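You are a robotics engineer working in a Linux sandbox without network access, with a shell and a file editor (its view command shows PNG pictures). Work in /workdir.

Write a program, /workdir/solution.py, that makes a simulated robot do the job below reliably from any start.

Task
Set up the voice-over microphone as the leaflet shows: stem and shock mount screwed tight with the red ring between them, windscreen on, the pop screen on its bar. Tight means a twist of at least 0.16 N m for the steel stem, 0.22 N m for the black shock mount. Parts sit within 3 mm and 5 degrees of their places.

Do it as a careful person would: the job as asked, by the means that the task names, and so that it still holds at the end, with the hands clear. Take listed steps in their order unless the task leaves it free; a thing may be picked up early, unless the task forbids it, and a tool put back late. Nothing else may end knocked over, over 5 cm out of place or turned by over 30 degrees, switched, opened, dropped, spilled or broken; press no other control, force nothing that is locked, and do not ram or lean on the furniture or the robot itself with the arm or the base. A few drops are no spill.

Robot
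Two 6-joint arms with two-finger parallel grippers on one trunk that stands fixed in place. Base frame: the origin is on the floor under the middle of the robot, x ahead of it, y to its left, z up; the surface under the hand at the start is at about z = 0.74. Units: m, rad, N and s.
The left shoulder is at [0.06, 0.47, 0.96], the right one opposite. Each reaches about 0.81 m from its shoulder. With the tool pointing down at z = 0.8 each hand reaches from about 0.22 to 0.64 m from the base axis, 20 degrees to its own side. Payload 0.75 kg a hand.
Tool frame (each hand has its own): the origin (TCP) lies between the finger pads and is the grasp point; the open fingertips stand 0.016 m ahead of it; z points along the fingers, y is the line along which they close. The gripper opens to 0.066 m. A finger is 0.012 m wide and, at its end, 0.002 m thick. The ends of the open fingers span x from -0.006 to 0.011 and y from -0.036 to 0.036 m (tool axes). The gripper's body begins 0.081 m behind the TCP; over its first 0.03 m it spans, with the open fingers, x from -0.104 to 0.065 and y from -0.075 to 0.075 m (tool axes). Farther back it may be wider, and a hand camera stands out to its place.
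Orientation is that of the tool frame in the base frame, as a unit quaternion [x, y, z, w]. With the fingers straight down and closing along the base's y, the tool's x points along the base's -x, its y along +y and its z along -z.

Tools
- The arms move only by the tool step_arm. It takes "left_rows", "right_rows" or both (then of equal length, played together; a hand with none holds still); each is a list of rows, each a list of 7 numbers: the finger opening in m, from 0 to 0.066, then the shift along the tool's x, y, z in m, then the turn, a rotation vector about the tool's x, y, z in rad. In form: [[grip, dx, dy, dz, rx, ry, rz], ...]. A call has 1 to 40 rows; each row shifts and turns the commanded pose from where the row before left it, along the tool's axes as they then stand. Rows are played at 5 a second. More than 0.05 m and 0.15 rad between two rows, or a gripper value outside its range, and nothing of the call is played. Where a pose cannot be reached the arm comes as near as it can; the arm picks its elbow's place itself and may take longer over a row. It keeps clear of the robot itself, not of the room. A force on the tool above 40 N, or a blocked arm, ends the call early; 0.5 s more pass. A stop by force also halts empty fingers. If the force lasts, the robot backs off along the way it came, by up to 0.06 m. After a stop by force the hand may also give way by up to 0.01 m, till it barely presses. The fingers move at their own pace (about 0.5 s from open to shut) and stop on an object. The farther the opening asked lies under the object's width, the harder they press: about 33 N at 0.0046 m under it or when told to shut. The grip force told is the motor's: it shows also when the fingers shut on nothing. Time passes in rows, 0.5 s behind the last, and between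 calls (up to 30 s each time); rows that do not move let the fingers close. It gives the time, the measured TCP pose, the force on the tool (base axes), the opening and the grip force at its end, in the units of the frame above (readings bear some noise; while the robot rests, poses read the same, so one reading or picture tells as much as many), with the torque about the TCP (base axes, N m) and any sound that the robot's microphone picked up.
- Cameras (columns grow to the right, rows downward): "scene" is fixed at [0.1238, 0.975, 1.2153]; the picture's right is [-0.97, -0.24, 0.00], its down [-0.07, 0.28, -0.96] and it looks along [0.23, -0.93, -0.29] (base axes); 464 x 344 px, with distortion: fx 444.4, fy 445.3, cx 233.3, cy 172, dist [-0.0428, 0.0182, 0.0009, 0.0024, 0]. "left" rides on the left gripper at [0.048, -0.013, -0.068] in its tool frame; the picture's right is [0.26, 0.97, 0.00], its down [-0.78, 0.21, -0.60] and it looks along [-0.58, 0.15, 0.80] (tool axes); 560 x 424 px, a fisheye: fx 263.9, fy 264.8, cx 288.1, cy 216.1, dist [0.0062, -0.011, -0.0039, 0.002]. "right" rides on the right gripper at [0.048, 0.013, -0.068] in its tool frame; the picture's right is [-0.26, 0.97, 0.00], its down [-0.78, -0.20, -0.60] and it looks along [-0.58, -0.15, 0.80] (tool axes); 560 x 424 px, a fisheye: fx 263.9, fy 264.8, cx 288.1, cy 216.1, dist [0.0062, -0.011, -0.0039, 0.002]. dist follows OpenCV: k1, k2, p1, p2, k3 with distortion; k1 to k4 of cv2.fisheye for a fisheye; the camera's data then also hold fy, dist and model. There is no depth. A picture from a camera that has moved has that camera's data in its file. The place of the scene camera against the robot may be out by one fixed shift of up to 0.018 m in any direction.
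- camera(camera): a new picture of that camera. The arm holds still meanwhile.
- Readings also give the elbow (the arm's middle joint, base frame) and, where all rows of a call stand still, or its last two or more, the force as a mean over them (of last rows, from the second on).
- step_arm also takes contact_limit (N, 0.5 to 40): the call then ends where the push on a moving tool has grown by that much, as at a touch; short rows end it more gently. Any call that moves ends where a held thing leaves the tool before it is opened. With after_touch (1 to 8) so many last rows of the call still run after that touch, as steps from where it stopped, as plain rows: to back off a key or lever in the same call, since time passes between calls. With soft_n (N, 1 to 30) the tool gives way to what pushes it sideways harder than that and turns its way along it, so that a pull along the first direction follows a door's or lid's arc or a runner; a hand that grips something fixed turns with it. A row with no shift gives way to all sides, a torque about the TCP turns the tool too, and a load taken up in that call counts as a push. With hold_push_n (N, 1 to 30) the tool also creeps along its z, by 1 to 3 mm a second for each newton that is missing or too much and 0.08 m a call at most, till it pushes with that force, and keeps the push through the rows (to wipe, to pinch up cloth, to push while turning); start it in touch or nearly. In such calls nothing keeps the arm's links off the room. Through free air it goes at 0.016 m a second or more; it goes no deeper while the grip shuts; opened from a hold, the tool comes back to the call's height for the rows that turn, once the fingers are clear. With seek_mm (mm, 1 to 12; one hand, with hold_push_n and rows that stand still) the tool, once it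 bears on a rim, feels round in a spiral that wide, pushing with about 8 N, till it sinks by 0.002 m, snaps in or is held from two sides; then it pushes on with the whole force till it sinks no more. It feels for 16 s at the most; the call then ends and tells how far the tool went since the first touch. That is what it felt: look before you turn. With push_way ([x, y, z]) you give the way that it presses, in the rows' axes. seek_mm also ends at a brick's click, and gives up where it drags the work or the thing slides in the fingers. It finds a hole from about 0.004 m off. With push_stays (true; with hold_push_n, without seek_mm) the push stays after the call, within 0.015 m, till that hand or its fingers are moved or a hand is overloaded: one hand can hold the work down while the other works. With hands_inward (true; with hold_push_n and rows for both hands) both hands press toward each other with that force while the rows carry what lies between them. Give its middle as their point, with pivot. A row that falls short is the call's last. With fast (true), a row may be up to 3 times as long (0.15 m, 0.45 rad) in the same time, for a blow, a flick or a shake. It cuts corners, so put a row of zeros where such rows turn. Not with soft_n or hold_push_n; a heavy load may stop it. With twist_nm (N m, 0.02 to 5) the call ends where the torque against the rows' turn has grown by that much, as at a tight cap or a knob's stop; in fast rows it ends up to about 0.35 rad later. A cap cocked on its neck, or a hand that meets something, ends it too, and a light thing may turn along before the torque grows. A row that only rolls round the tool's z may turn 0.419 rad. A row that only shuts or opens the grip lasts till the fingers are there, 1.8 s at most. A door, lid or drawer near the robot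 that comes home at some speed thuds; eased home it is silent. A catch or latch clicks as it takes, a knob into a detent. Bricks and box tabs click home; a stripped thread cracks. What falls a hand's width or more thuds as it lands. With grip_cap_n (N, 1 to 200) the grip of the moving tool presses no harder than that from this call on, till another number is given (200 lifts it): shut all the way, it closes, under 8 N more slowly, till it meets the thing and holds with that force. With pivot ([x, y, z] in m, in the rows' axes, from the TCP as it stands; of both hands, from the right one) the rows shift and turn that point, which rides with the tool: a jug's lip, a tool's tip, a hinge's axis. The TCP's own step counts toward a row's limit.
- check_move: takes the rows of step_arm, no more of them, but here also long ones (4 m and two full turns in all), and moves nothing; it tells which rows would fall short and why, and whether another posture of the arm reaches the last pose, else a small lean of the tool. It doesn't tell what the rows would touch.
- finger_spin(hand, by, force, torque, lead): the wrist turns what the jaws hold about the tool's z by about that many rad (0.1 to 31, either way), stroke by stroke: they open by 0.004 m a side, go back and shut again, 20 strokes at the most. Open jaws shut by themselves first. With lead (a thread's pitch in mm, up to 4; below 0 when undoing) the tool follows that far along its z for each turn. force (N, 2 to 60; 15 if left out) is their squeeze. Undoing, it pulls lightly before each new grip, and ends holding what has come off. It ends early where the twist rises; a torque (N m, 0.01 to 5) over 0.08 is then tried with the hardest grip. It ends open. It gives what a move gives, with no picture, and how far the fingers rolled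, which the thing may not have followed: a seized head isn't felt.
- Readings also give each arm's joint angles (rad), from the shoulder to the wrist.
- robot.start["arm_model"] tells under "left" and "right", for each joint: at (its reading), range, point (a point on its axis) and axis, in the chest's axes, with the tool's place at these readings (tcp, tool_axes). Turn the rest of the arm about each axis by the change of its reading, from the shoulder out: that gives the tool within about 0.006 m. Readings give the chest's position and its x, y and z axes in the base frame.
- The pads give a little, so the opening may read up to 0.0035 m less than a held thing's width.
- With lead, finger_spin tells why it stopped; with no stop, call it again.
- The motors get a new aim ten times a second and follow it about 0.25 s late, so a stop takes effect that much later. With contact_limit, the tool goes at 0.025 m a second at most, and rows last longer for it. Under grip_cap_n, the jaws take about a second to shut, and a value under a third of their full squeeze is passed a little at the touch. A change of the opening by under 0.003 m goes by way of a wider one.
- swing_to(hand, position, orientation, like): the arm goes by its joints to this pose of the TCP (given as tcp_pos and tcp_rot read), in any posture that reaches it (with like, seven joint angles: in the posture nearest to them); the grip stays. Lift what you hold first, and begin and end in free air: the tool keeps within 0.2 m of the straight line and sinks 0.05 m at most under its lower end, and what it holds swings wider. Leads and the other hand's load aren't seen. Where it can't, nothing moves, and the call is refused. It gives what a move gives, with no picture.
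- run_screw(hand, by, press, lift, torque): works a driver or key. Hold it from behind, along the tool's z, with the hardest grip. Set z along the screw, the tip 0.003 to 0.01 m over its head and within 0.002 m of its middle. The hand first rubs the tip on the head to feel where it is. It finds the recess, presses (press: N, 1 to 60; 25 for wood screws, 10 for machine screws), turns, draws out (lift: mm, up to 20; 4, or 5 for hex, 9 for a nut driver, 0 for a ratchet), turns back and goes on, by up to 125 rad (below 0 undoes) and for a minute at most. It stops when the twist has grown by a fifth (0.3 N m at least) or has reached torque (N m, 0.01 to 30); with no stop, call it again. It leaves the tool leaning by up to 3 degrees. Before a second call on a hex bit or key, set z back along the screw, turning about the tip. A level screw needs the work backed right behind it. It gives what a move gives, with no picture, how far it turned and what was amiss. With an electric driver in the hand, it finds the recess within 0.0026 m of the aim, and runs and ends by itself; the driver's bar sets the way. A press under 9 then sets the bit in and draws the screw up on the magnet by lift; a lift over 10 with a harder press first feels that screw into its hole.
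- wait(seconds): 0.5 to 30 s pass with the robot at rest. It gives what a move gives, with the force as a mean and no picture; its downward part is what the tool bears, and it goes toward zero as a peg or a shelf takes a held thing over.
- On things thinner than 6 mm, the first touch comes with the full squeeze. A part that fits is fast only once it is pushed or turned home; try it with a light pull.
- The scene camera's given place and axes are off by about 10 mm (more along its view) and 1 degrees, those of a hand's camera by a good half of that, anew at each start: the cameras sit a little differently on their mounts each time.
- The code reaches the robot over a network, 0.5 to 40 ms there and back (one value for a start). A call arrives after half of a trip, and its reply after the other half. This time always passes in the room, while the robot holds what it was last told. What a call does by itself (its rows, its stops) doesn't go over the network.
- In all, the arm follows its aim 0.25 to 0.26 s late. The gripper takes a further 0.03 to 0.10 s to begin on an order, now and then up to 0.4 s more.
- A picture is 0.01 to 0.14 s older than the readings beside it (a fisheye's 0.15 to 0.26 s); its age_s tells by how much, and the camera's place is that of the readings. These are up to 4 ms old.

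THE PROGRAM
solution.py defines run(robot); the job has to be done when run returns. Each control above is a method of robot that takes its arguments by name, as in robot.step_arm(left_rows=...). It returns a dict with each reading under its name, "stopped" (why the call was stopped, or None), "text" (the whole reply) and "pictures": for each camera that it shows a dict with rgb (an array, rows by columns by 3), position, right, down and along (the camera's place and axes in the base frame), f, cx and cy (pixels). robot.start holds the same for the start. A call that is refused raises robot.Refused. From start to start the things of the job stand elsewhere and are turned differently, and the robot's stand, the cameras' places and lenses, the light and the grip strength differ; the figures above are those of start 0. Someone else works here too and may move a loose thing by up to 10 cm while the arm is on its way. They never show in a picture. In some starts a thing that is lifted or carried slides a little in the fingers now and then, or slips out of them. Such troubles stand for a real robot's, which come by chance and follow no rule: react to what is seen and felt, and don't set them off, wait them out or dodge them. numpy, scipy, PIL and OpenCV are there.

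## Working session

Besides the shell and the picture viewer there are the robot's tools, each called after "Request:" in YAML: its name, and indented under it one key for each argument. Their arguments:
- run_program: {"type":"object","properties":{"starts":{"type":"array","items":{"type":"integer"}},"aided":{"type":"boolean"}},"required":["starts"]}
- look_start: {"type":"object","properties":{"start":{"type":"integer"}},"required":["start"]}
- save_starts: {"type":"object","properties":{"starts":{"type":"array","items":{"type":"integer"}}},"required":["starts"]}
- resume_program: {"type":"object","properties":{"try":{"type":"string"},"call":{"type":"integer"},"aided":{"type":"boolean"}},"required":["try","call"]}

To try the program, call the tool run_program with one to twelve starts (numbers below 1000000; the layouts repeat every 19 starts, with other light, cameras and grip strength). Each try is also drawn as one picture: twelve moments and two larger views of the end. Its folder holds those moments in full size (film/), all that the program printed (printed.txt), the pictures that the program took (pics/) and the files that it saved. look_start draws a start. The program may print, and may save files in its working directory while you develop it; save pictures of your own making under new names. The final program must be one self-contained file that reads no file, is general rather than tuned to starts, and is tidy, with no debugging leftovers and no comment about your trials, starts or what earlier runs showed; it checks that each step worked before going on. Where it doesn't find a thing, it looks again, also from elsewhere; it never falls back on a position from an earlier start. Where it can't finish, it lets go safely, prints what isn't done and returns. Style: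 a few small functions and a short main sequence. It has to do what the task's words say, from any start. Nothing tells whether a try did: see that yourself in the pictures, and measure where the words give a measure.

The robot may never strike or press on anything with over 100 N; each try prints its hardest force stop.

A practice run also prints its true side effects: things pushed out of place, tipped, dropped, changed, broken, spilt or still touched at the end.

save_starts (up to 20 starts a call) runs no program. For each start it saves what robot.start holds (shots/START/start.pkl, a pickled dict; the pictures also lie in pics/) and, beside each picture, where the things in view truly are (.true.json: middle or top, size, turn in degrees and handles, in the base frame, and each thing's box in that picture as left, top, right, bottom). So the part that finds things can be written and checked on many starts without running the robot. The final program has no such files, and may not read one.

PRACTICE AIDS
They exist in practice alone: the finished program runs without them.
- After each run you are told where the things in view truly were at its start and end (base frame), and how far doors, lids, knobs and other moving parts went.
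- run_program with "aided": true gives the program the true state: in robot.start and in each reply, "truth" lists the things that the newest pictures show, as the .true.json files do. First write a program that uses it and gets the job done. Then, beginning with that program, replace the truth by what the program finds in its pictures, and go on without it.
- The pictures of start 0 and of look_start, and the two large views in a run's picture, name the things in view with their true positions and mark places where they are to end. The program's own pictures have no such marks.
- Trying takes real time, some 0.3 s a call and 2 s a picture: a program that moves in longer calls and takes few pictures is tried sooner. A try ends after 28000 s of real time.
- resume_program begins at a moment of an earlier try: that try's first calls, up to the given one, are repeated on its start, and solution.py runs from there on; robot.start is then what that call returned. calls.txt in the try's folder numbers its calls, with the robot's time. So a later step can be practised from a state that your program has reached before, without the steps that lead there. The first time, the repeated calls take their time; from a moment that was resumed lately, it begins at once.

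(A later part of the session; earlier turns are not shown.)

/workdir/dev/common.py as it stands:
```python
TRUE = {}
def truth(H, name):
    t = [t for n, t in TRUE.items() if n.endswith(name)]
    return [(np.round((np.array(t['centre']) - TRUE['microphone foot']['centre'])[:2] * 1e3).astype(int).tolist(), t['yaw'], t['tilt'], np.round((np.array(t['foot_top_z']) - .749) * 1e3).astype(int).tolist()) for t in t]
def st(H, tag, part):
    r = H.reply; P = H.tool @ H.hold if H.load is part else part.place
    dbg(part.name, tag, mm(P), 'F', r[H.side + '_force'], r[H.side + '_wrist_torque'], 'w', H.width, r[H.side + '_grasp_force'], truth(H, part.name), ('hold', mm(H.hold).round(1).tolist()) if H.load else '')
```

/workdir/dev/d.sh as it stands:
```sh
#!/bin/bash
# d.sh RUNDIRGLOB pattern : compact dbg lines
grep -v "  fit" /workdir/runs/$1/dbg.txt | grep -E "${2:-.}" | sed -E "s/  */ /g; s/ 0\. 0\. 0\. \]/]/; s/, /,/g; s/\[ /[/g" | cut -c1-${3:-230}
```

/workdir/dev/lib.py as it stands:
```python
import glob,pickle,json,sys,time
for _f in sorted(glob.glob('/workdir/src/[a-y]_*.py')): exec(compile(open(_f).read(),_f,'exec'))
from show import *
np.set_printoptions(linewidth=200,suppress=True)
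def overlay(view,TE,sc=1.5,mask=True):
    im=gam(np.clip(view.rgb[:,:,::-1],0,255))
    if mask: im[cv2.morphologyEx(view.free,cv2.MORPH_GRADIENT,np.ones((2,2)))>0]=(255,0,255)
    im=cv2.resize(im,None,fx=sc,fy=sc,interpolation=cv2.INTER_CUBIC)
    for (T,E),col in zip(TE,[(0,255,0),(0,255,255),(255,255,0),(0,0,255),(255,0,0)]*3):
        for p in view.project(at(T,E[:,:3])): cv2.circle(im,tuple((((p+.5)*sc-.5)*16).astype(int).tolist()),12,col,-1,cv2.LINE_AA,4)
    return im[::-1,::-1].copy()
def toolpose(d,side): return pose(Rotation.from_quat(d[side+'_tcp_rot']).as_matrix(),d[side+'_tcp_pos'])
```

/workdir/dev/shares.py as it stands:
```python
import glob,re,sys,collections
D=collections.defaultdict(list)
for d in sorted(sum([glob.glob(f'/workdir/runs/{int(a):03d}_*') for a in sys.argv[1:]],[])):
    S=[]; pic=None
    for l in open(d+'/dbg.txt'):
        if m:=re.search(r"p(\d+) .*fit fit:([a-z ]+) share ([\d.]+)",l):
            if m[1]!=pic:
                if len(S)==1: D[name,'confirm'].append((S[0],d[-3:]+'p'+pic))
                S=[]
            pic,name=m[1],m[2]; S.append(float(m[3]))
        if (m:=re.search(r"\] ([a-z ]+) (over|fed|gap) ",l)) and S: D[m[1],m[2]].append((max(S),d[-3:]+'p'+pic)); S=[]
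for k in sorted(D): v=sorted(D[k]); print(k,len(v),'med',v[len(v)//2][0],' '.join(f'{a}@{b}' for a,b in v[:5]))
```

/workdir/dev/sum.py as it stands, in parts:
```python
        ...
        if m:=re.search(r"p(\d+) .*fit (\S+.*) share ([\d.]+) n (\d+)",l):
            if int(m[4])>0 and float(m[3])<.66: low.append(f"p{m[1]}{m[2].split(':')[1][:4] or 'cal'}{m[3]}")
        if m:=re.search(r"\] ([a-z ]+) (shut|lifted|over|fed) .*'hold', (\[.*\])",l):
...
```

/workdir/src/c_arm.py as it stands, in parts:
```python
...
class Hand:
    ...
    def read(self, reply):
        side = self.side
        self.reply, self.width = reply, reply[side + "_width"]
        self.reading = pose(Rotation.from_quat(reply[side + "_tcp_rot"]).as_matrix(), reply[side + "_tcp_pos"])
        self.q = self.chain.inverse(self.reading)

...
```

```bash
cd /workdir; python3 dev/shares.py 28; cd dev; python3 - <<'E'
import re
s=open('sum.py').read()
s=s.replace("if int(m[4])>0 and float(m[3])<.66:","if int(m[4])>0 and float(m[3])<.66 and 'correct' in m[2]:")
open('sum.py','w').write(s)
E
python3 sum.py 28 | sed -E "s/,[0-9]+\]([0-9])/]\1/g"; ls ../runs/028_start248 ../runs/028_start248/film
```

```text
('bar', 'confirm') 49 med 0.9 0.58@252p94 0.7@255p83 0.72@252p93 0.74@255p81 0.74@255p82
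('bar', 'fed') 13 med 0.94 0.91@254p99 0.92@250p93 0.92@255p88 0.93@251p117 0.93@257p104
('bar', 'gap') 13 med 0.9 0.79@253p93 0.79@254p101 0.84@256p101 0.85@259p94 0.89@250p95
('bar', 'over') 15 med 0.93 0.84@255p86 0.88@252p96 0.89@259p88 0.91@254p97 0.92@248p94
('microphone', 'confirm') 43 med 0.94 0.76@255p63 0.77@254p66 0.79@250p67 0.81@256p77 0.84@248p64
('microphone', 'fed') 12 med 0.99 0.91@254p73 0.96@255p67 0.97@257p85 0.98@248p69 0.98@253p72
('microphone', 'gap') 12 med 0.95 0.86@254p75 0.91@248p71 0.92@253p74 0.94@249p70 0.94@250p75
('microphone', 'over') 12 med 0.97 0.91@248p67 0.94@253p70 0.95@251p89 0.97@249p66 0.97@250p71
('pop screen', 'confirm') 52 med 0.96 0.8@250p98 0.82@250p99 0.86@251p122 0.88@254p104 0.9@250p97
('pop screen', 'fed') 12 med 0.93 0.83@250p103 0.86@255p99 0.88@258p114 0.9@259p101 0.92@254p110
('pop screen', 'gap') 13 med 0.92 0.7@248p108 0.82@250p105 0.89@259p103 0.9@249p100 0.9@254p112
('pop screen', 'over') 13 med 0.93 0.85@250p101 0.88@259p99 0.9@255p97 0.92@248p104 0.92@256p108
('ring', 'confirm') 43 med 0.99 0.72@250p35 0.88@252p39 0.89@252p40 0.93@256p41 0.95@254p37
('ring', 'fed') 12 med 0.93 0.86@254p41 0.86@258p40 0.87@256p45 0.88@252p44 0.89@251p48
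('ring', 'gap') 12 med 0.99 0.96@248p41 0.96@254p43 0.97@249p40 0.98@251p50 0.98@255p40
('ring', 'over') 12 med 0.98 0.9@251p46 0.9@258p38 0.91@256p43 0.92@252p42 0.94@248p37
('shock mount', 'confirm') 42 med 0.95 0.9@251p53 0.91@255p43 0.92@254p45 0.92@256p50 0.93@248p43
('shock mount', 'fed') 12 med 0.91 0.77@250p50 0.84@249p47 0.88@254p51 0.89@256p55 0.89@258p49
('shock mount', 'gap') 180 med 0.94 0.8@250p52 0.85@250p64 0.85@254p53 0.86@251p83 0.87@250p56
('shock mount', 'over') 12 med 0.92 0.83@250p48 0.84@254p49 0.87@249p45 0.89@255p45 0.91@251p56
('stem', 'confirm') 44 med 0.89 0.74@256p13 0.76@256p12 0.78@252p12 0.78@254p15 0.79@254p13
('stem', 'fed') 12 med 0.89 0.78@255p18 0.81@248p18 0.81@258p19 0.82@254p19 0.88@250p18
('stem', 'gap') 176 med 0.85 0.68@255p30 0.71@249p21 0.71@250p21 0.71@254p21 0.71@255p24
('stem', 'over') 12 med 0.93 0.84@254p17 0.87@251p17 0.88@255p16 0.92@248p16 0.92@257p16
('windscreen', 'confirm') 48 med 0.95 0.26@248p74 0.27@254p76 0.83@250p77 0.83@253p76 0.86@254p84
('windscreen', 'fed') 12 med 0.99 0.83@256p90 0.96@258p80 0.98@250p83 0.98@254p89 0.98@255p76
('windscreen', 'gap') 12 med 0.97 0.91@248p89 0.91@254p91 0.94@250p85 0.95@253p84 0.95@256p92
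('windscreen', 'over') 12 med 0.94 0.89@259p79 0.9@256p88 0.91@248p85 0.93@253p80 0.94@254p87
028_start248 stem l[0,-60]0.34 1/1 | ring l[10,-60]0.74 1/2 | shoc l[10,-45]0.4 1/1 | micr r[20,45]1.23 1/2 | wind r[30,60]1.61 0/0 ![644 p74 759s] FAILED the windscreen is no longer where it was | wind r[30,60]1.47 1/2 | bar r[40,0]2.28 1/2 over[16,-1,20,0,0,0] fed[-1,0,-3,0,1,0] | pop  r[50,90]4.1 1/6 ![796 p108 963s] FAILED the pop screen is not seen on its seat | pop  r[60,90]3.39 1/0 
    low: p5cal0.60 p5cal0.59 p74cal0.49 p83cal0.55
028_start249 stem r[10,60]0.62 1/2 | ring l[20,-60]1.31 1/1 | shoc l[20,-60]0.8 1/1 | micr r[20,45]0.73 1/2 | wind r[20,60]1.13 1/2 | bar r[40,0]2.4 1/6 | pop  r[50,90]4.75 1/7 
    low: 
028_start250 stem r[20,45]0.75 1/2 | ring r[30,45]1.2 1/2 | shoc l[30,-60]1.42 1/1 | micr r[20,45]0.74 1/1 | wind r[30,60]1.58 1/2 | bar r[40,0]2.23 1/4 | pop  r[50,90]4.1 1/7 
    low: p96cal0.65 p96cal0.64 p96cal0.63
028_start251 stem l[30,-45]1.55 1/1 | ring l[30,-45]1.92 1/2 | shoc l[40,-45]1.9 1/2 | micr r[50,60]2.43 1/2 | wind r[50,45]2.71 1/2 | bar r[40,0]2.26 2/9 | pop  r[50,90]3.1 1/5 
    low: 
028_start252 stem l[20,-45]0.96 1/1 | ring l[20,-45]1.61 1/1 | shoc l[30,-45]1.48 1/1 | micr r[40,45]1.86 1/2 | wind r[50,75]2.45 1/2 | bar r[40,0]2.18 1/6 over[-3,-1,7,0,0,0] | pop  r[50,90]3.18 1/6 
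    low: 
028_start253 stem r[20,45]0.76 1/2 | ring r[30,45]1.31 1/2 | shoc r[40,15]2.7 1/2 | micr r[20,45]0.85 1/2 | wind r[30,45]1.47 1/2 | bar r[40,0]2.23 1/4 | pop  r[50,90]3.33 1/7 
    low: 
028_start254 stem l[10,-45]0.4 1/2 | ring l[10,-45]0.56 1/1 | shoc l[10,-45]0.4 1/1 | micr r[30,60]1.37 1/2 | wind r[30,60]1.61 0/0 ![655 p76 770s] FAILED the windscreen is no longer where it was | wind r[30,60]1.94 1/2 | bar r[40,0]2.68 1/4 | pop  r[50,90]4.04 1/6 
    low: p103cal0.34 p106cal0.63
028_start255 stem r[0,60]0.06 1/2 | ring r[20,60]0.78 1/2 | shoc r[30,75]1.31 1/2 | micr r[0,45]0.12 1/2 | wind r[10,45]0.44 1/2 | bar r[40,0]2.75 1/3 | pop  r[40,90]7.05 1/8 
    low: 
028_start256 stem l[20,-45]0.82 1/2 | ring l[20,-45]1.47 1/2 | shoc l[20,-45]1.43 1/1 | micr r[40,45]1.86 1/2 | wind r[40,45]2.4 1/1 | bar r[40,0]2.13 1/5 | pop  r[50,90]3.17 1/6 
    low: p5cal0.49 p5cal0.50
028_start257 stem r[20,45]0.79 1/2 | ring r[40,15]1.96 1/3 | shoc r[50,0]6.06 1/2 ![394 p52 449s]   << step_arm right hand out of reach, approached as far as the arm can: row 12 (row 12: joint  | micr r[30,45]1.21 1/2 | wind r[40,45]2.01 1/2 | bar r[40,0]2.14 1/3 | pop  r[50,90]3.22 1/6 
    low: 
028_start258 stem r[0,60]0.06 1/2 | ring r[10,60]0.43 1/2 | shoc r[20,45]0.73 1/2 | micr r[0,45]0.06 1/2 | wind r[10,30]0.45 1/2 | bar r[40,0]2.4 1/3 ![682 p93 832s] FAILED the bar is not seen on its seat | bar r[40,0]2.3 1/0 over[3,1,-2,0,0,0] | pop  r[50,90]5.36 1/7 over[10,-2,8,-1,-2,-3] 
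    low: 
028_start259 stem r[10,60]0.41 1/6 | ring r[30,45]1.15 1/2 | shoc r[40,15]1.98 1/12 | micr r[20,45]0.75 1/2 | wind r[20,45]1.4 1/1 | bar r[40,0]2.3 2/14 over[4,0,-3,0,3,0] | pop  r[50,90]3.52 1/6 
    low: p45cal0.65
../runs/028_start248:
calls.txt
dbg.txt
film
film.png
log.pkl
pics
printed.txt
solution.py

../runs/028_start248/film:
00_0s.png
01_45s.png
02_104s.png
03_133s.png
04_184s.png
05_259s.png
06_362s.png
07_499s.png
08_689s.png
09_810s.png
10_948s.png
11_1058s.png
```

View /workdir/runs/028_start248/film.png

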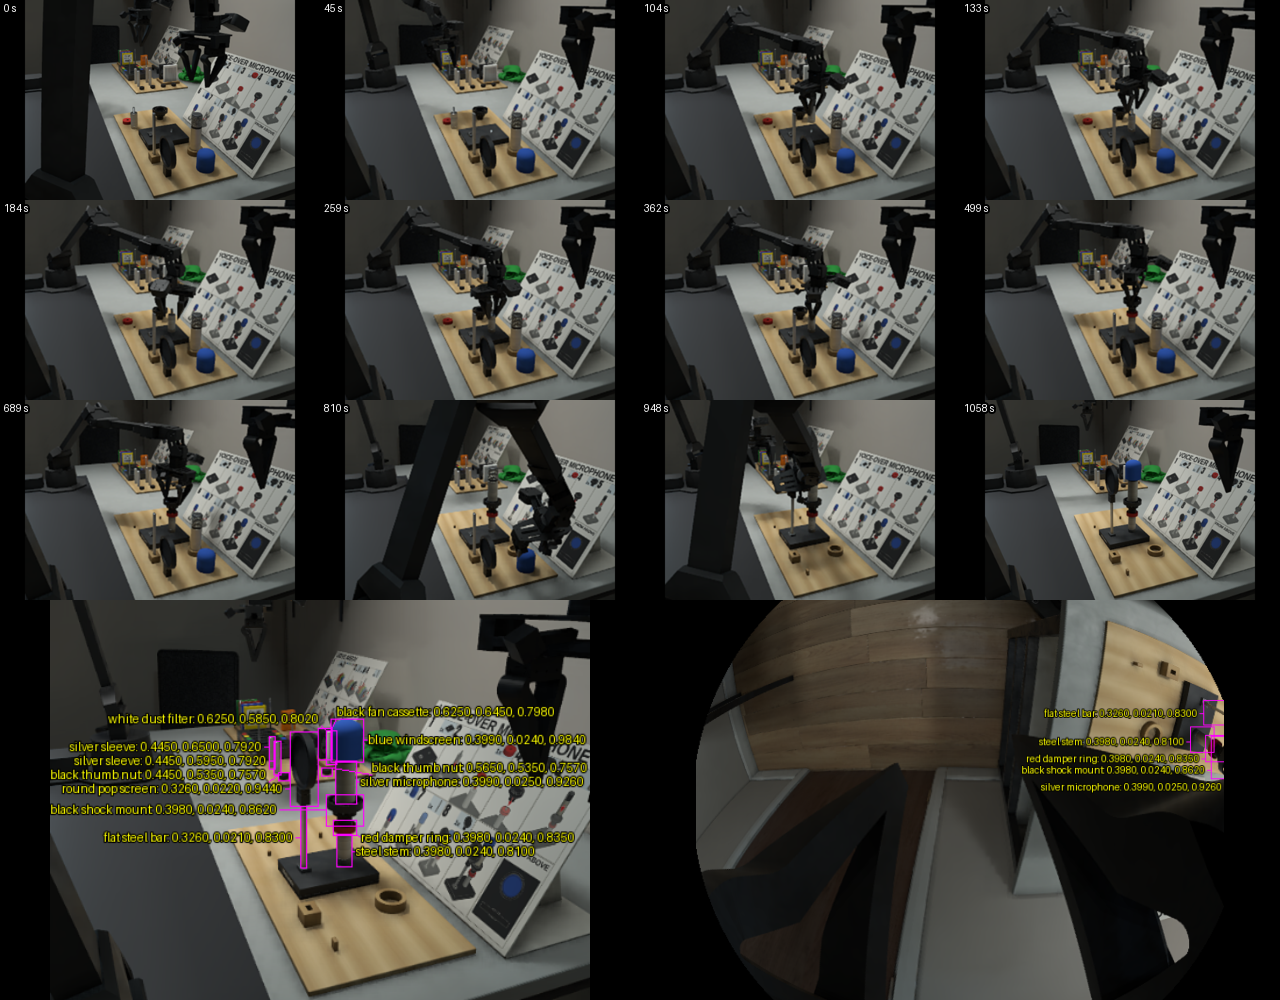

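```bash
cd /workdir; f() { sed -E "s/  */ /g; s/ 0\. 0\. 0\. \]/]/; s/, /,/g; s/\[ /[/g; s/ F \[[^]]*\] \[[^]]*\]//; s/\('hold.*//" | cut -c1-330; }; grep -B6 -A4 "out of reach" runs/028_start257/dbg.txt | grep -v "fit " | f; echo; grep -h "plan shock\|strokes" runs/028_start{257,253,259}/dbg.txt runs/025_start200/dbg.txt | f; echo; dev/d.sh 028_start259 "mount (over|fed)|p(49|50|51|52|53) .*(slide|home)" | head -24 | f;  grep "p9[1-4] " runs/028_start252/dbg.txt | grep -v "fit corr" | head -12 | f; cd dev; python3 plantest.py normal
```

```text
[391 p51 445s] home [-1.6 -1.8 0. ] [-0.1 0.2 0.1]
[394 p52 449s] << step_arm right hand out of reach,approached as far as the arm can: row 12 (row 12: joint 2 at its end (1 is at the shoulder); short by 0.003 m and 0.0 rad)
[394 p52 449s] home [-1. -0.2 2.8] [0.4 0. -0.1]

[76 p20 120s] strokes 2.3 right 6 20.0 [29.84 -0.58 85.42 -99.37 129.5 17.52]
[383 p49 431s] plan shock mount 6.06 right [50,0,50]
[423 p60 483s] strokes 2.18 right 7 30.0 [30. -2.4 142.16 -110.4 110.4 29.58]
[75 p20 130s] strokes 1.79 right 8 10.000000000000028 [30. 1.22 85.37 -122.05 122.05 10.68]
[347 p43 420s] plan shock mount 2.7 right [40,15,40]
[381 p52 463s] strokes 1.66 right 9 20.0 [30.16 -0.58 142.42 -131.89 101.2 23.26]
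[88 p23 136s] strokes 1.13 right 11 0.0 [28.5 2.6 85. -155.88 90. 0. ]
[340 p43 419s] plan shock mount 1.98 right [40,15,40]
[384 p52 474s] strokes 1.22 right 11 0.0 [27.88 2.12 142. -166.3 68.88 0. ]
[88 p23 124s] strokes 2.28 right 6 20.0 [29.84 -0.58 85.42 -99.37 129.5 17.52]
[399 p55 444s] plan shock mount 5.92 right [50,0,50]
[440 p66 493s] strokes 2.17 right 7 30.0 [30. -2.4 142.16 -110.4 110.4 29.58]

[358 p48 448s] shock mount over [30.63 -4.49 130.71 -0.1 0.24 -0.54] w 0.0543 32.2 [([31,-4],-121.0,0,[130,173])] 
[377 p50 468s] shock mount fed [30.35 0.12 96.31 -0.06 0.15 -0.35] w 0.0537 31.9 [([30,0],-120.0,0,[96,138])] 
[682 p91 844s] fit fit:windscreen share 0.99 n 197 m 1.67 |u| 0.4 d [-0. -0.2 0.2 -6. 3.5 0.3]
[682 p91 844s] windscreen gap [29.86 -0.35 206.17 -0.34 0.2 0.02] w 0.0659 0.0 [([30,0],39.0,0,[206,264])] 
[682 p91 844s] plan bar 2.18 right [40,0,40]
[682 p91 844s] travel left 0.68 [-0.68 210.27 220.92] [-109.13 432.29 330.94] [-109.13 432.29 330.94]
[683 p91 849s] travel right 0.91 [24.15 -23.44 297.04] [-90.38 -110.03 297.04] [-90.38 -110.03 157.04]
[686 p92 857s] fit fit:bar share 0.78 n 80 m 1.10 |u| 1.6 d [-6.3 -0.2 -0.1 0. 0. -0.2]
[689 p93 860s] fit fit:bar share 0.72 n 65 m 1.01 |u| 0.6 d [0. -0.5 0. 0. 0. 0.1]
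[690 p93 862s] home [-0.2 -0.1 -1.1] [0.3 -0.1 0.2]
[692 p94 863s] fit fit:bar share 0.58 n 64 m 0.78 |u| 0.4 d [0.3 0.2 0. 0. 0. -0.1]
[692 p94 863s] bar at [-75.66 -109.85 1.36 0.53 -0.26 -0.9 ] w 0.0286 0.0 [([-70,-111],-90.0,0,[0,150])] 
[693 p94 864s] bar shut [-75.66 -109.85 1.36 0.53 -0.26 -0.9 ] w 0.0112 32.6 [([-69,-110],-90.0,1,[0,150])] 
[694 p94 866s] bar lifted [-76.95 -110.23 39.77 0.5 0.09 -1.12] w 0.0112 32.8 [([-69,-111],-90.0,1,[38,188])] 
(0.365, -0.13) stem r[0,60]0.07 | ring r[10,45]0.44 | shoc r[10,45]0.67 | micr r[0,45]0.06 | wind r[0,45]0.12 | bar r[40,0]2.64 | pop  r[40,90]7.29 7s
(0.365, -0.08) stem r[0,60]0.07 | ring r[20,60]0.79 | shoc r[30,60]1.28 | micr r[0,45]0.27 | wind r[10,30]0.44 | bar r[40,0]2.6 | pop  r[40,90]6.97 7s
(0.365, 0.02) stem l[0,-60]0.35 | ring l[10,-45]0.9 | shoc l[10,-45]0.4 | micr r[20,60]1.07 | wind r[30,60]1.62 | bar r[40,0]2.51 | pop  r[50,90]4.46 6s
(0.465, -0.13) stem r[0,45]0.22 | ring r[20,45]0.79 | shoc r[30,45]1.19 | micr r[10,30]0.63 | wind r[20,45]0.95 | bar r[40,0]2.29 | pop  r[50,90]3.39 5s
(0.465, -0.08) stem r[10,45]0.73 | ring r[30,45]1.14 | shoc r[40,15]2.28 | micr r[20,45]0.77 | wind r[30,45]1.59 | bar r[40,0]2.24 | pop  r[50,90]3.26 5s
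(0.465, 0.02) stem l[20,-45]0.93 | ring l[20,-45]1.53 | shoc l[30,-45]1.5 | micr r[40,60]1.85 | wind r[40,45]2.4 | bar r[40,0]2.16 | pop  r[50,90]3.16 5s
(0.515, -0.13) stem r[10,45]0.51 | ring r[30,45]1.16 | shoc r[40,60]1.97 | micr r[20,30]0.99 | wind r[30,45]1.63 | bar r[40,0]2.36 | pop  r[50,90]3.24 4s
(0.515, -0.08) stem r[20,45]0.79 | ring r[40,15]1.94 | shoc r[50,0]5.84 | micr r[30,45]1.19 | wind r[40,45]2.0 | bar r[40,0]2.17 | pop  r[50,90]3.2 4s
(0.515, 0.02) stem l[30,-45]1.52 | ring l[30,-45]1.85 | shoc l[40,-45]1.91 | micr r[50,60]2.58 | wind r[50,45]2.58 | bar r[40,0]2.25 | pop  r[50,90]3.1 4s
```

```bash
cd /workdir; ls; wc -l src/*.py; cat final.sh mk.sh
```

```text
__pycache__
dev
final.sh
keep
mk.sh
pics
runs
shots
solution.py
src
start0
  240 src/a_geom.py
  154 src/b_vision.py
  205 src/c_arm.py
  146 src/d_bench.py
  126 src/e_plan.py
  279 src/f_skills.py
   38 src/z_main.py
 1188 total
#!/bin/bash
cd /workdir; cat src/[a-z]_*.py | grep -vE "^\s*(dbg|st|case)\(" | sed -E "s/; st\(.*$//" > solution.py; python3 -m py_compile solution.py; grep -nE "dbg|truth|\bst\(|\bmm\(" solution.py; wc -l solution.py
#!/bin/bash
# mk.sh [main file] : dev build with hooks
cd /workdir; cat src/[a-y]_*.py dev/common.py ${1:-src/z_main.py} dev/hooks.py > solution.py; python3 -m py_compile solution.py
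```

```bash
cd /workdir; cat src/a_geom.py src/b_vision.py
```

```text
"""Assemble the voice-over microphone in the order of its leaflet.

All places are in the board's frame: its origin lies under the middle of the foot, on the
board's top. The hand cameras find that frame, and each part in it, by fitting the parts'
outlines to the edges in their pictures. Each fit also corrects the arm's readings.
"""
import contextlib
import functools
import itertools
from dataclasses import dataclass, replace

import cv2
import numpy as np
from scipy.spatial.transform import Rotation


class Failed(Exception):
    """A step did not work out."""


# ---------------------------------------------------------------- poses

def pose(R=np.eye(3), p=(0, 0, 0)):
    T = np.eye(4)
    T[:3, :3], T[:3, 3] = R, p
    return T


def shift(x=0.0, y=0.0, z=0.0):
    return pose(p=(x, y, z))


def turn(axis, angle):
    i, j = {"x": (1, 2), "y": (2, 0), "z": (0, 1)}[axis]
    T = np.eye(4)
    T[i, i] = T[j, j] = np.cos(angle)
    T[j, i], T[i, j] = np.sin(angle), -np.sin(angle)
    return T


def twist(v):
    return pose(cv2.Rodrigues(np.array(v[3:], float))[0], v[:3])


def untwist(T):
    return np.r_[T[:3, 3], Rotation.from_matrix(T[:3, :3]).as_rotvec()]


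def inv(T):
    return pose(T[:3, :3].T, -T[:3, :3].T @ T[:3, 3])


def at(T, points):
    """Points carried by a pose, or by each of a stack of poses."""
    return np.asarray(points) @ np.swapaxes(T[..., :3, :3], -1, -2) + T[..., None, :3, 3]


def length(v):
    return np.linalg.norm(v, axis=-1)


def unit(v):
    return v / (length(v)[..., None] + 1e-12)


def lean(T):
    """Degrees between a pose's z and the vertical."""
    return np.degrees(np.arccos(np.clip(T[2, 2], -1, 1)))


def grid(*axes):
    return np.array(list(itertools.product(*axes)))


# ---------------------------------------------------------------- shapes

def segment(a, b, gap):
    """Rows of point and direction along a straight edge."""
    a, b = np.array(a, float), np.array(b, float)
    n = max(2, int(length(b - a) / gap))
    return np.c_[a + np.outer((np.arange(n) + 0.7) / (n + 0.4), b - a), np.tile(unit(b - a), (n, 1))]


class Solid:
    """A block (two widths) or a rod (one) between two heights, given in mm.

    `marks` names the edges that show: t for top, b for bottom, s for sides. A hole has only
    its rim and hides nothing. A rod may bear a rounded cap that is `dome` high.
    """

    def __init__(self, width, z0, z1, marks="tbs", T=np.eye(4), gap=2.0, hole=False, dome=0):
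        self.round = np.isscalar(width)
        self.lo = np.r_[-np.ones(2) * width / 2, z0] / 1000
        self.hi = np.r_[np.ones(2) * width / 2, z1] / 1000
        self.marks, self.T, self.gap, self.hole, self.dome = marks, T, gap / 1000, hole, dome / 1000

    def moved(self, T):
        other = object.__new__(Solid)
        other.__dict__.update(self.__dict__, T=T @ self.T)
        return other

    def edges(self, eye):
        eye, r = at(inv(self.T), eye)[0], self.hi[0]
        levels = [z for z, mark in ((self.lo[2], "b"), (self.hi[2], "t")) if mark in self.marks]
        if self.round:
            a = np.arange(0, 2 * np.pi, self.gap / r)
            c, s = np.cos(a), np.sin(a)
            rows = [np.c_[r * c, r * s, z + 0 * a, -s, c, 0 * a] for z in levels]
            if self.dome:
                rows.append(self.skyline(eye, np.c_[c, s, 0 * a]))
            a = np.arctan2(eye[1], eye[0]) + np.array([-1, 1]) * np.arccos(r / max(r, length(eye[:2])))
            corners = r * np.c_[np.cos(a), np.sin(a)]
        else:
            corners = self.hi[:2] * [[1, 1], [-1, 1], [-1, -1], [1, -1]]
            rows = [segment([*corners[i - 1], z], [*corners[i], z], self.gap) for z in levels for i in range(4)]
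        if "s" in self.marks:
            rows += [segment([*c, self.lo[2]], [*c, self.hi[2]], max(self.gap, (self.hi - self.lo)[2] / 18)) for c in corners]
        E = np.vstack(rows + [np.zeros((0, 6))])
        return np.c_[at(self.T, E[:, :3]), E[:, 3:] @ self.T[:3, :3].T]

    def skyline(self, eye, outward):
        """Where the line of sight grazes the cap."""
        core = (self.hi[0] - self.dome) * outward + self.hi * [0, 0, 1]
        sight = unit(core - eye)
        normal = unit(np.cross(sight, np.cross(outward, [0, 0, 1])))
        normal *= np.sign((normal * outward).sum(1))[:, None]
        return np.c_[core + self.dome * normal, np.cross(normal, sight)][normal[:, 2] > 0]

    def hides(self, eye, points, grow):
        eye = at(inv(self.T), eye)[0]
        d = at(inv(self.T), points) - eye + 1e-12
        a, b = (self.lo - grow - eye) / d, (self.hi + grow - eye) / d
        enter, leave = np.minimum(a, b).max(1), np.maximum(a, b).min(1)
        if self.round:
            A, B = (d[:, :2] ** 2).sum(1), d[:, :2] @ eye[:2]
            root = np.sqrt(np.maximum(B * B - A * (eye[:2] @ eye[:2] - (self.hi[0] + grow) ** 2), 0))
            enter, leave = np.maximum(enter, (-B - root) / A), np.minimum(leave, (-B + root) / A)
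        return (np.maximum(enter, 0) < np.minimum(leave, 1)) & (not self.hole)

    def distance(self, points):
        p = at(inv(self.T), points)
        d = np.maximum(self.lo - p, p - self.hi)
        if self.round:
            d = np.c_[length(p[:, :2]) - self.hi[0], d[:, 2]]
        return length(np.maximum(d, 0)) + np.minimum(d.max(1), 0)


def placed(shape, T):
    return [solid.moved(T) for solid in shape]


def outline(solids, eye, blockers=()):
    """The edges of the solids that can be seen from the eye."""
    E = np.vstack([solid.edges(eye) for solid in solids])
    for group, grow in ((solids, -5e-5), (blockers, 1.5e-3)):
        for solid in group:
            E = E[~solid.hides(eye, E[:, :3], grow)]
    return E


STUD, SOCKET = shift(0.030), shift(-0.042)
MIC_HOLDER, BAR_HOLDER = shift(0.060, -0.115), shift(-0.070, -0.110)
TABLE = Solid((2000, 2000), -50, -9)
BOARD = Solid((238.6, 499.6), -9, 0, "t", gap=6)
HOLDERS = [Solid((25.7, 31.7), 0, 21.5, T=BAR_HOLDER, gap=4), Solid(47.6, 0, 15.7, T=MIC_HOLDER, gap=4)]
FOOT = [Solid((139.4, 109.4), 0, 19.5, gap=3), Solid(8, 19.5, 30, "", STUD),
        Solid((17.4, 23.4), 19.5, 27.4, T=SOCKET), Solid((7.2, 13.1), 27, 27.5, "t", SOCKET, hole=True)]
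FLOORS = [TABLE, BOARD, FOOT[0]]
LEAFLET = Solid((100, 1000), -20, 280, T=shift(0.135) @ turn("y", 0.26) @ shift(0.05))
ROBOT_STAND = Solid((380, 1400), 0, 830)


@dataclass(eq=False)
class Part:
    """A part of the kit. Its frame lies in the middle of its underside."""
    name: str
    shape: list
    colour: str
    widths: tuple           # between the fingers: one if it is round, else two
    height: float           # at which the fingers take it
    seat: np.ndarray        # where it is to end
    depth: float            # how far it slides down to its seat
    thread: float = 0.0     # how much of that depth is screwed
    torque: float = 0.0     # at which its thread is tight
    knurl: float = 0.0      # the height at which the fingers turn it
    deeper: float = 0.0     # how much farther than usual the fingers reach past it
    lying: tuple = ((0, 90),)   # the turns about x and y, in degrees, in which it lies when it has fallen over
    reversible: bool = False
    place: np.ndarray = None
    last_seen: np.ndarray = None
    seated: bool = False

    @property
    def round(self):
        return len(self.widths) == 1

    def points(self):
        return np.vstack([solid.edges(np.array([1, 0, 0]))[:, :3] for solid in self.shape])

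    @property
    def middle(self):
        return shift(z=self.points[:, 2].max() / 2)

    @property
    def solids(self):
        return [] if self.place is None else placed(self.shape, self.place)

    def sits(self, aside=0.0022, degrees=3):
        """Whether it is down in its seat, or on its thread, and no farther than that from the seat's axis."""
        off = ((self.place - self.seat) @ self.middle)[:3, 3]
        return length(off[:2]) < aside and -0.0025 < off[2] < self.thread + 0.0025 and lean(self.place) < degrees

    def lose(self):
        if self.place is not None:
            self.place, self.last_seen = None, self.place


def kit():
    """The parts in the leaflet's order."""
    disc = shift(z=0.070) @ turn("y", np.pi / 2)
    return [
        Part("stem", [Solid(24.8, 0, 60), Solid(7.6, 60, 80.5, "ts")],
             "any", (0.025,), 0.036, STUD @ shift(z=0.020), 0.010, thread=0.0045, torque=0.16, knurl=0.055),
        Part("ring", [Solid(37.8, 0, 12), Solid(8.9, 11, 12.1, "t", hole=True)],
             "red", (0.038,), 0.012, STUD @ shift(z=0.080), 0.021, reversible=True),
        Part("shock mount", [Solid(24.8, 0, 18, "bs"), Solid(40, 18, 42), Solid(59.8, 30, 42, gap=2.5),
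                             Solid(32.7, 41, 42.1, "t", hole=True)],
             "dark", (0.060,), 0.029, STUD @ shift(z=0.092), 0.009, thread=0.0045, torque=0.22, knurl=0.04,
             deeper=0.013, lying=((0, 60), (0, 180))),
        Part("microphone", [Solid(31.9, 0, 88.5), Solid(31.7, 88.5, 124, "s", dome=6), Solid(22, 124, 129, "")],
             "any", (0.032,), 0.072, STUD @ shift(z=0.112), 0.022),
        Part("windscreen", [Solid(49.6, 0, 40.5, "bs", dome=17.5), Solid(37, 40, 53, "")],
             "blue", (0.050,), 0.024, STUD @ shift(z=0.206), 0.036),
        Part("bar", [Solid((5.6, 11.6), 0, 149.7, gap=1)],
             "any", (0.006, 0.012), 0.082, SOCKET @ shift(z=0.006), 0.022, lying=((0, 90), (90, 0)), reversible=True),
        Part("pop screen", [Solid((15.4, 21.4), 0, 28, "bs"), Solid(87.7, -6, 6, T=disc, gap=3)],
             "dark", (0.016, 0.022), 0.020, SOCKET @ shift(z=0.138), 0.018)]


# ---------------------------------------------------------------- pictures

WHITE = np.array([200, 190, 180])

# One finger in the tool's frame, in mm from its pad: sharp edges, and slices (x0, x1, y0, y1, z).
FINGER_EDGES = np.array([[[-2.65, 0.0, 16.4], [-23.9, 5.87, -42.0]], [[-2.0, -0.2, 16.6], [7.2, 0.06, 17.2]],
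                         [[7.37, 2.64, 16.16], [16.39, 21.71, -28.47]]]) / 1000
FINGER_SLICES = np.array([[-3, 8, -0.5, 2.5, 17.5], [-21, 18, 4, 24, -33], [-26, 26, 5, 32, -45],
                          [-25, 25, 5, 35, -58], [-17, 22, 5, 45, -85]]) / 1000


class View:
    """One picture of a hand's fisheye camera, with its brightness and colour cast evened out."""

    def __init__(self, picture):
        rgb = picture["rgb"].astype(np.float32)
        self.rgb = rgb * np.float32(WHITE / np.maximum(np.percentile(rgb, 95, axis=(0, 1)), 30))
        self.focal = np.array([picture["f"], picture["fy"]])
        self.centre = np.array([picture["cx"], picture["cy"]])
        self.dist = picture["dist"]
        axes = Rotation.from_matrix(np.c_[picture["right"], picture["down"], picture["along"]])
        self.told = pose(axes.as_matrix(), picture["position"])
        self.free = np.zeros(rgb.shape[:2], np.uint8)
        cv2.circle(self.free, tuple(int(c) for c in self.centre), int(1.03 * self.focal[0]), 1, -1)
        cv2.rectangle(self.free, (0, 0), (rgb.shape[1] - 1, rgb.shape[0] - 1), 0, 6)

    def project(self, X):
        r = np.hypot(X[..., 0], X[..., 1]) + 1e-12
        a = np.arctan2(r, X[..., 2])
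        bent = a * np.polyval([*self.dist[::-1], 1], np.minimum(a, 1.25) ** 2)
        return X[..., :2] * (bent / r)[..., None] * self.focal + self.centre

    def mask_fingers(self, mount, width):
        for side, i in itertools.product((1, -1), range(len(FINGER_SLICES) - 1)):
            corners = np.vstack([grid(s[:2], side * (s[2:4] + width / 2), s[4:]) for s in FINGER_SLICES[i:i + 2]])
            points = (corners[:, None] + corners).reshape(-1, 3) / 2
            hull = cv2.convexHull(self.project(at(inv(mount), points)).astype(np.int32))
            cv2.fillConvexPoly(self.free, hull, 0)
            cv2.polylines(self.free, [hull], True, 0, 5)

    def lookup(self, image, px):
        ij = np.clip(px + 0.5, 0, np.array(image.shape[1::-1]) - 1).astype(int)
        return image[ij[..., 1], ij[..., 0]]

    def trace(self, T, E):
        """Where edge points show in the picture, and the edge's normal there."""
        px = self.project(at(T, E[:, :3]))
        return px, unit(self.project(at(T, E[:, :3] + 1e-4 * E[:, 3:])) - px)[..., ::-1] * [1, -1]

    def steps(self, px, normal, span):
        """Offsets and weights of the clearest colour steps along each normal."""
        s = np.arange(-span - 1, span + 1.01, 0.5)
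        profile = 0
        for along in (-1.2, 0, 1.2):
            xy = (px + along * normal[:, ::-1] * [-1, 1])[:, None] + s[:, None] * normal[:, None]
            profile = profile + cv2.remap(self.rgb, xy.astype(np.float32), None, cv2.INTER_CUBIC) / 3
        change = profile[:, 2:] - profile[:, :-2]
        g = np.sqrt(change.mean(2) ** 2 + 4 * change.var(2))
        a, b, c = g[:, :-2], g[:, 1:-1], g[:, 2:]
        offset = s[2:-2] + np.clip(0.25 * (a - c) / np.minimum(a - 2 * b + c, -1e-6), -0.5, 0.5)
        strength = ((b >= a) & (b > c)) * np.maximum(b - 2.5, 0)
        best = np.argsort(-strength, axis=1)[:, np.arange(8) % int(2 + span / 6)]
        return np.take_along_axis(offset, best, 1), np.take_along_axis(strength / (strength + 5), best, 1)

    @functools.lru_cache(maxsize=8)
    def tint(self, name):
        """How strongly each pixel has a kind of colour, from 0 to 1; for "any", its brightness and its warmth."""
        r, g, b = np.dsplit(cv2.GaussianBlur(self.rgb, (0, 0), 0.8), 3)
        total = r + g + b + 30
        warmth = (r - b) / total
        if name == "any":
            return np.dstack([2.2 * np.log(total), 17 * warmth])
        return np.clip({"wood": (warmth - 0.04) * 12, "blue": (-warmth - 0.08) * 8, "dark": (360 - total) / 160,
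                        "red": ((r - g) / total - 0.12) * 8}[name], 0, 1)


def scan(view, colour, E, poses, width):
    """For each candidate pose, the share of the edges across which a colour changes within `width` pixels."""
    def change(px, way):
        return length(view.lookup(view.tint(colour), px + width * way) - view.lookup(view.tint(colour), px - width * way))

    scores = []
    for chunk in np.array_split(poses, 1 + len(poses) * len(E) // 200000):
        px, normal = view.trace(chunk, E)
        clutter = 2 * change(px, normal[..., ::-1] * [1, -1]) if colour == "any" else 0
        seen = view.lookup(view.free, px)
        scores.append((np.clip(2 * (change(px, normal) - clutter), 0, 1) * seen).sum(1) / (seen.sum(1) + len(E) / 4 + 1))
    return np.concatenate(scores)


class Fit:
    """Lays an outline on the edges in one or more pictures.

    Each sight is a view, a function that gives the outline as seen from a point, and a guess.
    The outline's pose in that camera is `guess @ twist(spread @ u)`, with u held near zero by
    a unit normal prior. `share` tells how much of the outline lies on edges in the end, `merit`
    also how well, and `info` how firmly the pictures fix u.
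    """

    def __init__(self, sights, spread):
        self.spread, self.u = spread, np.zeros(spread.shape[1])
        self.share, self.merit, self.count, self.info = 0.0, 0.0, 0, np.zeros((len(self.u),) * 2)
        for width in (1.0, 0.25, 0, 0):
            found = list(filter(None, (self.measure(*sight, width) for sight in sights)))
            if found:
                self.improve(*map(np.concatenate, zip(*found)), width)
        self.change = twist(spread @ self.u)

    def measure(self, view, edges, guess, width):
        """For each point of the outline: how it moves with u, the steps near it, how far those were sought, and what is near."""
        T, *nudged = (guess @ twist(self.spread @ (self.u + 1e-3 * e)) for e in np.eye(len(self.u) + 1, len(self.u), -1))
        E = edges(inv(T)[:3, 3])
        E = E[view.lookup(view.free, view.project(at(T, E[:, :3]))) > 0]
        if len(E) < 16:
            return None
        px, normal = view.trace(T, E)
        J = ((view.project(at(np.array(nudged), E[:, :3])) - px) * normal).sum(2).T * 1e3
        span = np.clip(np.ceil(2.5 * width * np.percentile(length(J), 90)), 2, 36)
        near = np.maximum(0.0005 * view.focal[0] / length(at(T, E[:, :3])), 1.1)
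        return J, *view.steps(px, normal, span), np.full((len(E), 1), span), near[:, None]

    def improve(self, J, offsets, weights, span, near, width):
        du = np.random.default_rng(0).normal(size=(80 if span.max() > 3 else 1, len(self.u))) * width
        du[0] = 0
        for scale in np.geomspace(np.maximum(span / 4, 1), 0.6, 9):
            moved = du @ J.T
            fits = weights / (1 + ((offsets - moved[..., None]) / scale) ** 2) ** 1.5
            w, aim = fits.max(2), offsets[np.arange(len(J)), fits.argmax(2)]
            info = (w[:, None] * J.T) @ J
            du = np.linalg.solve(info + np.eye(len(self.u)), ((w * aim) @ J - self.u)[..., None])[..., 0]
        scores = w.sum(1) - 0.5 * length(self.u + du) ** 2
        best = scores.argmax()
        self.u, self.info, self.count = self.u + du[best], info[best], len(J)
        self.share = np.mean(((abs(offsets - moved[best, :, None]) < near) & (weights > 0.2)).any(1))
        self.merit = self.share + scores[best] / (len(J) + 10)


def finger_outline(width):
    return np.vstack([segment(*((edge + [0, width / 2, 0]) * [1, side, 1]), 0.0012)
                      for edge in FINGER_EDGES for side in (1, -1)])


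def find_mount(views, widths, told):
    """The camera's true pose on the hand, from where the fingers show in its pictures."""
    across, along = np.linspace(-0.015, 0.015, 25), np.linspace(-0.027, 0.027, 28)
    poses = np.array([shift(*v) @ inv(told) for v in grid(across, across, along)])
    score = sum(scan(view, "dark", finger_outline(width)[::3], poses, 4) for view, width in zip(views, widths))
    guess, spread = poses[score.argmax()], np.diag([0.002] * 3 + [0.012] * 3)
    fit = Fit([(view, lambda eye, w=width: finger_outline(w), guess) for view, width in zip(views, widths)], spread)
    if fit.share < 0.55:
        raise Failed("the fingers are not recognised in the hand's camera")
    return inv(guess @ fit.change)
```

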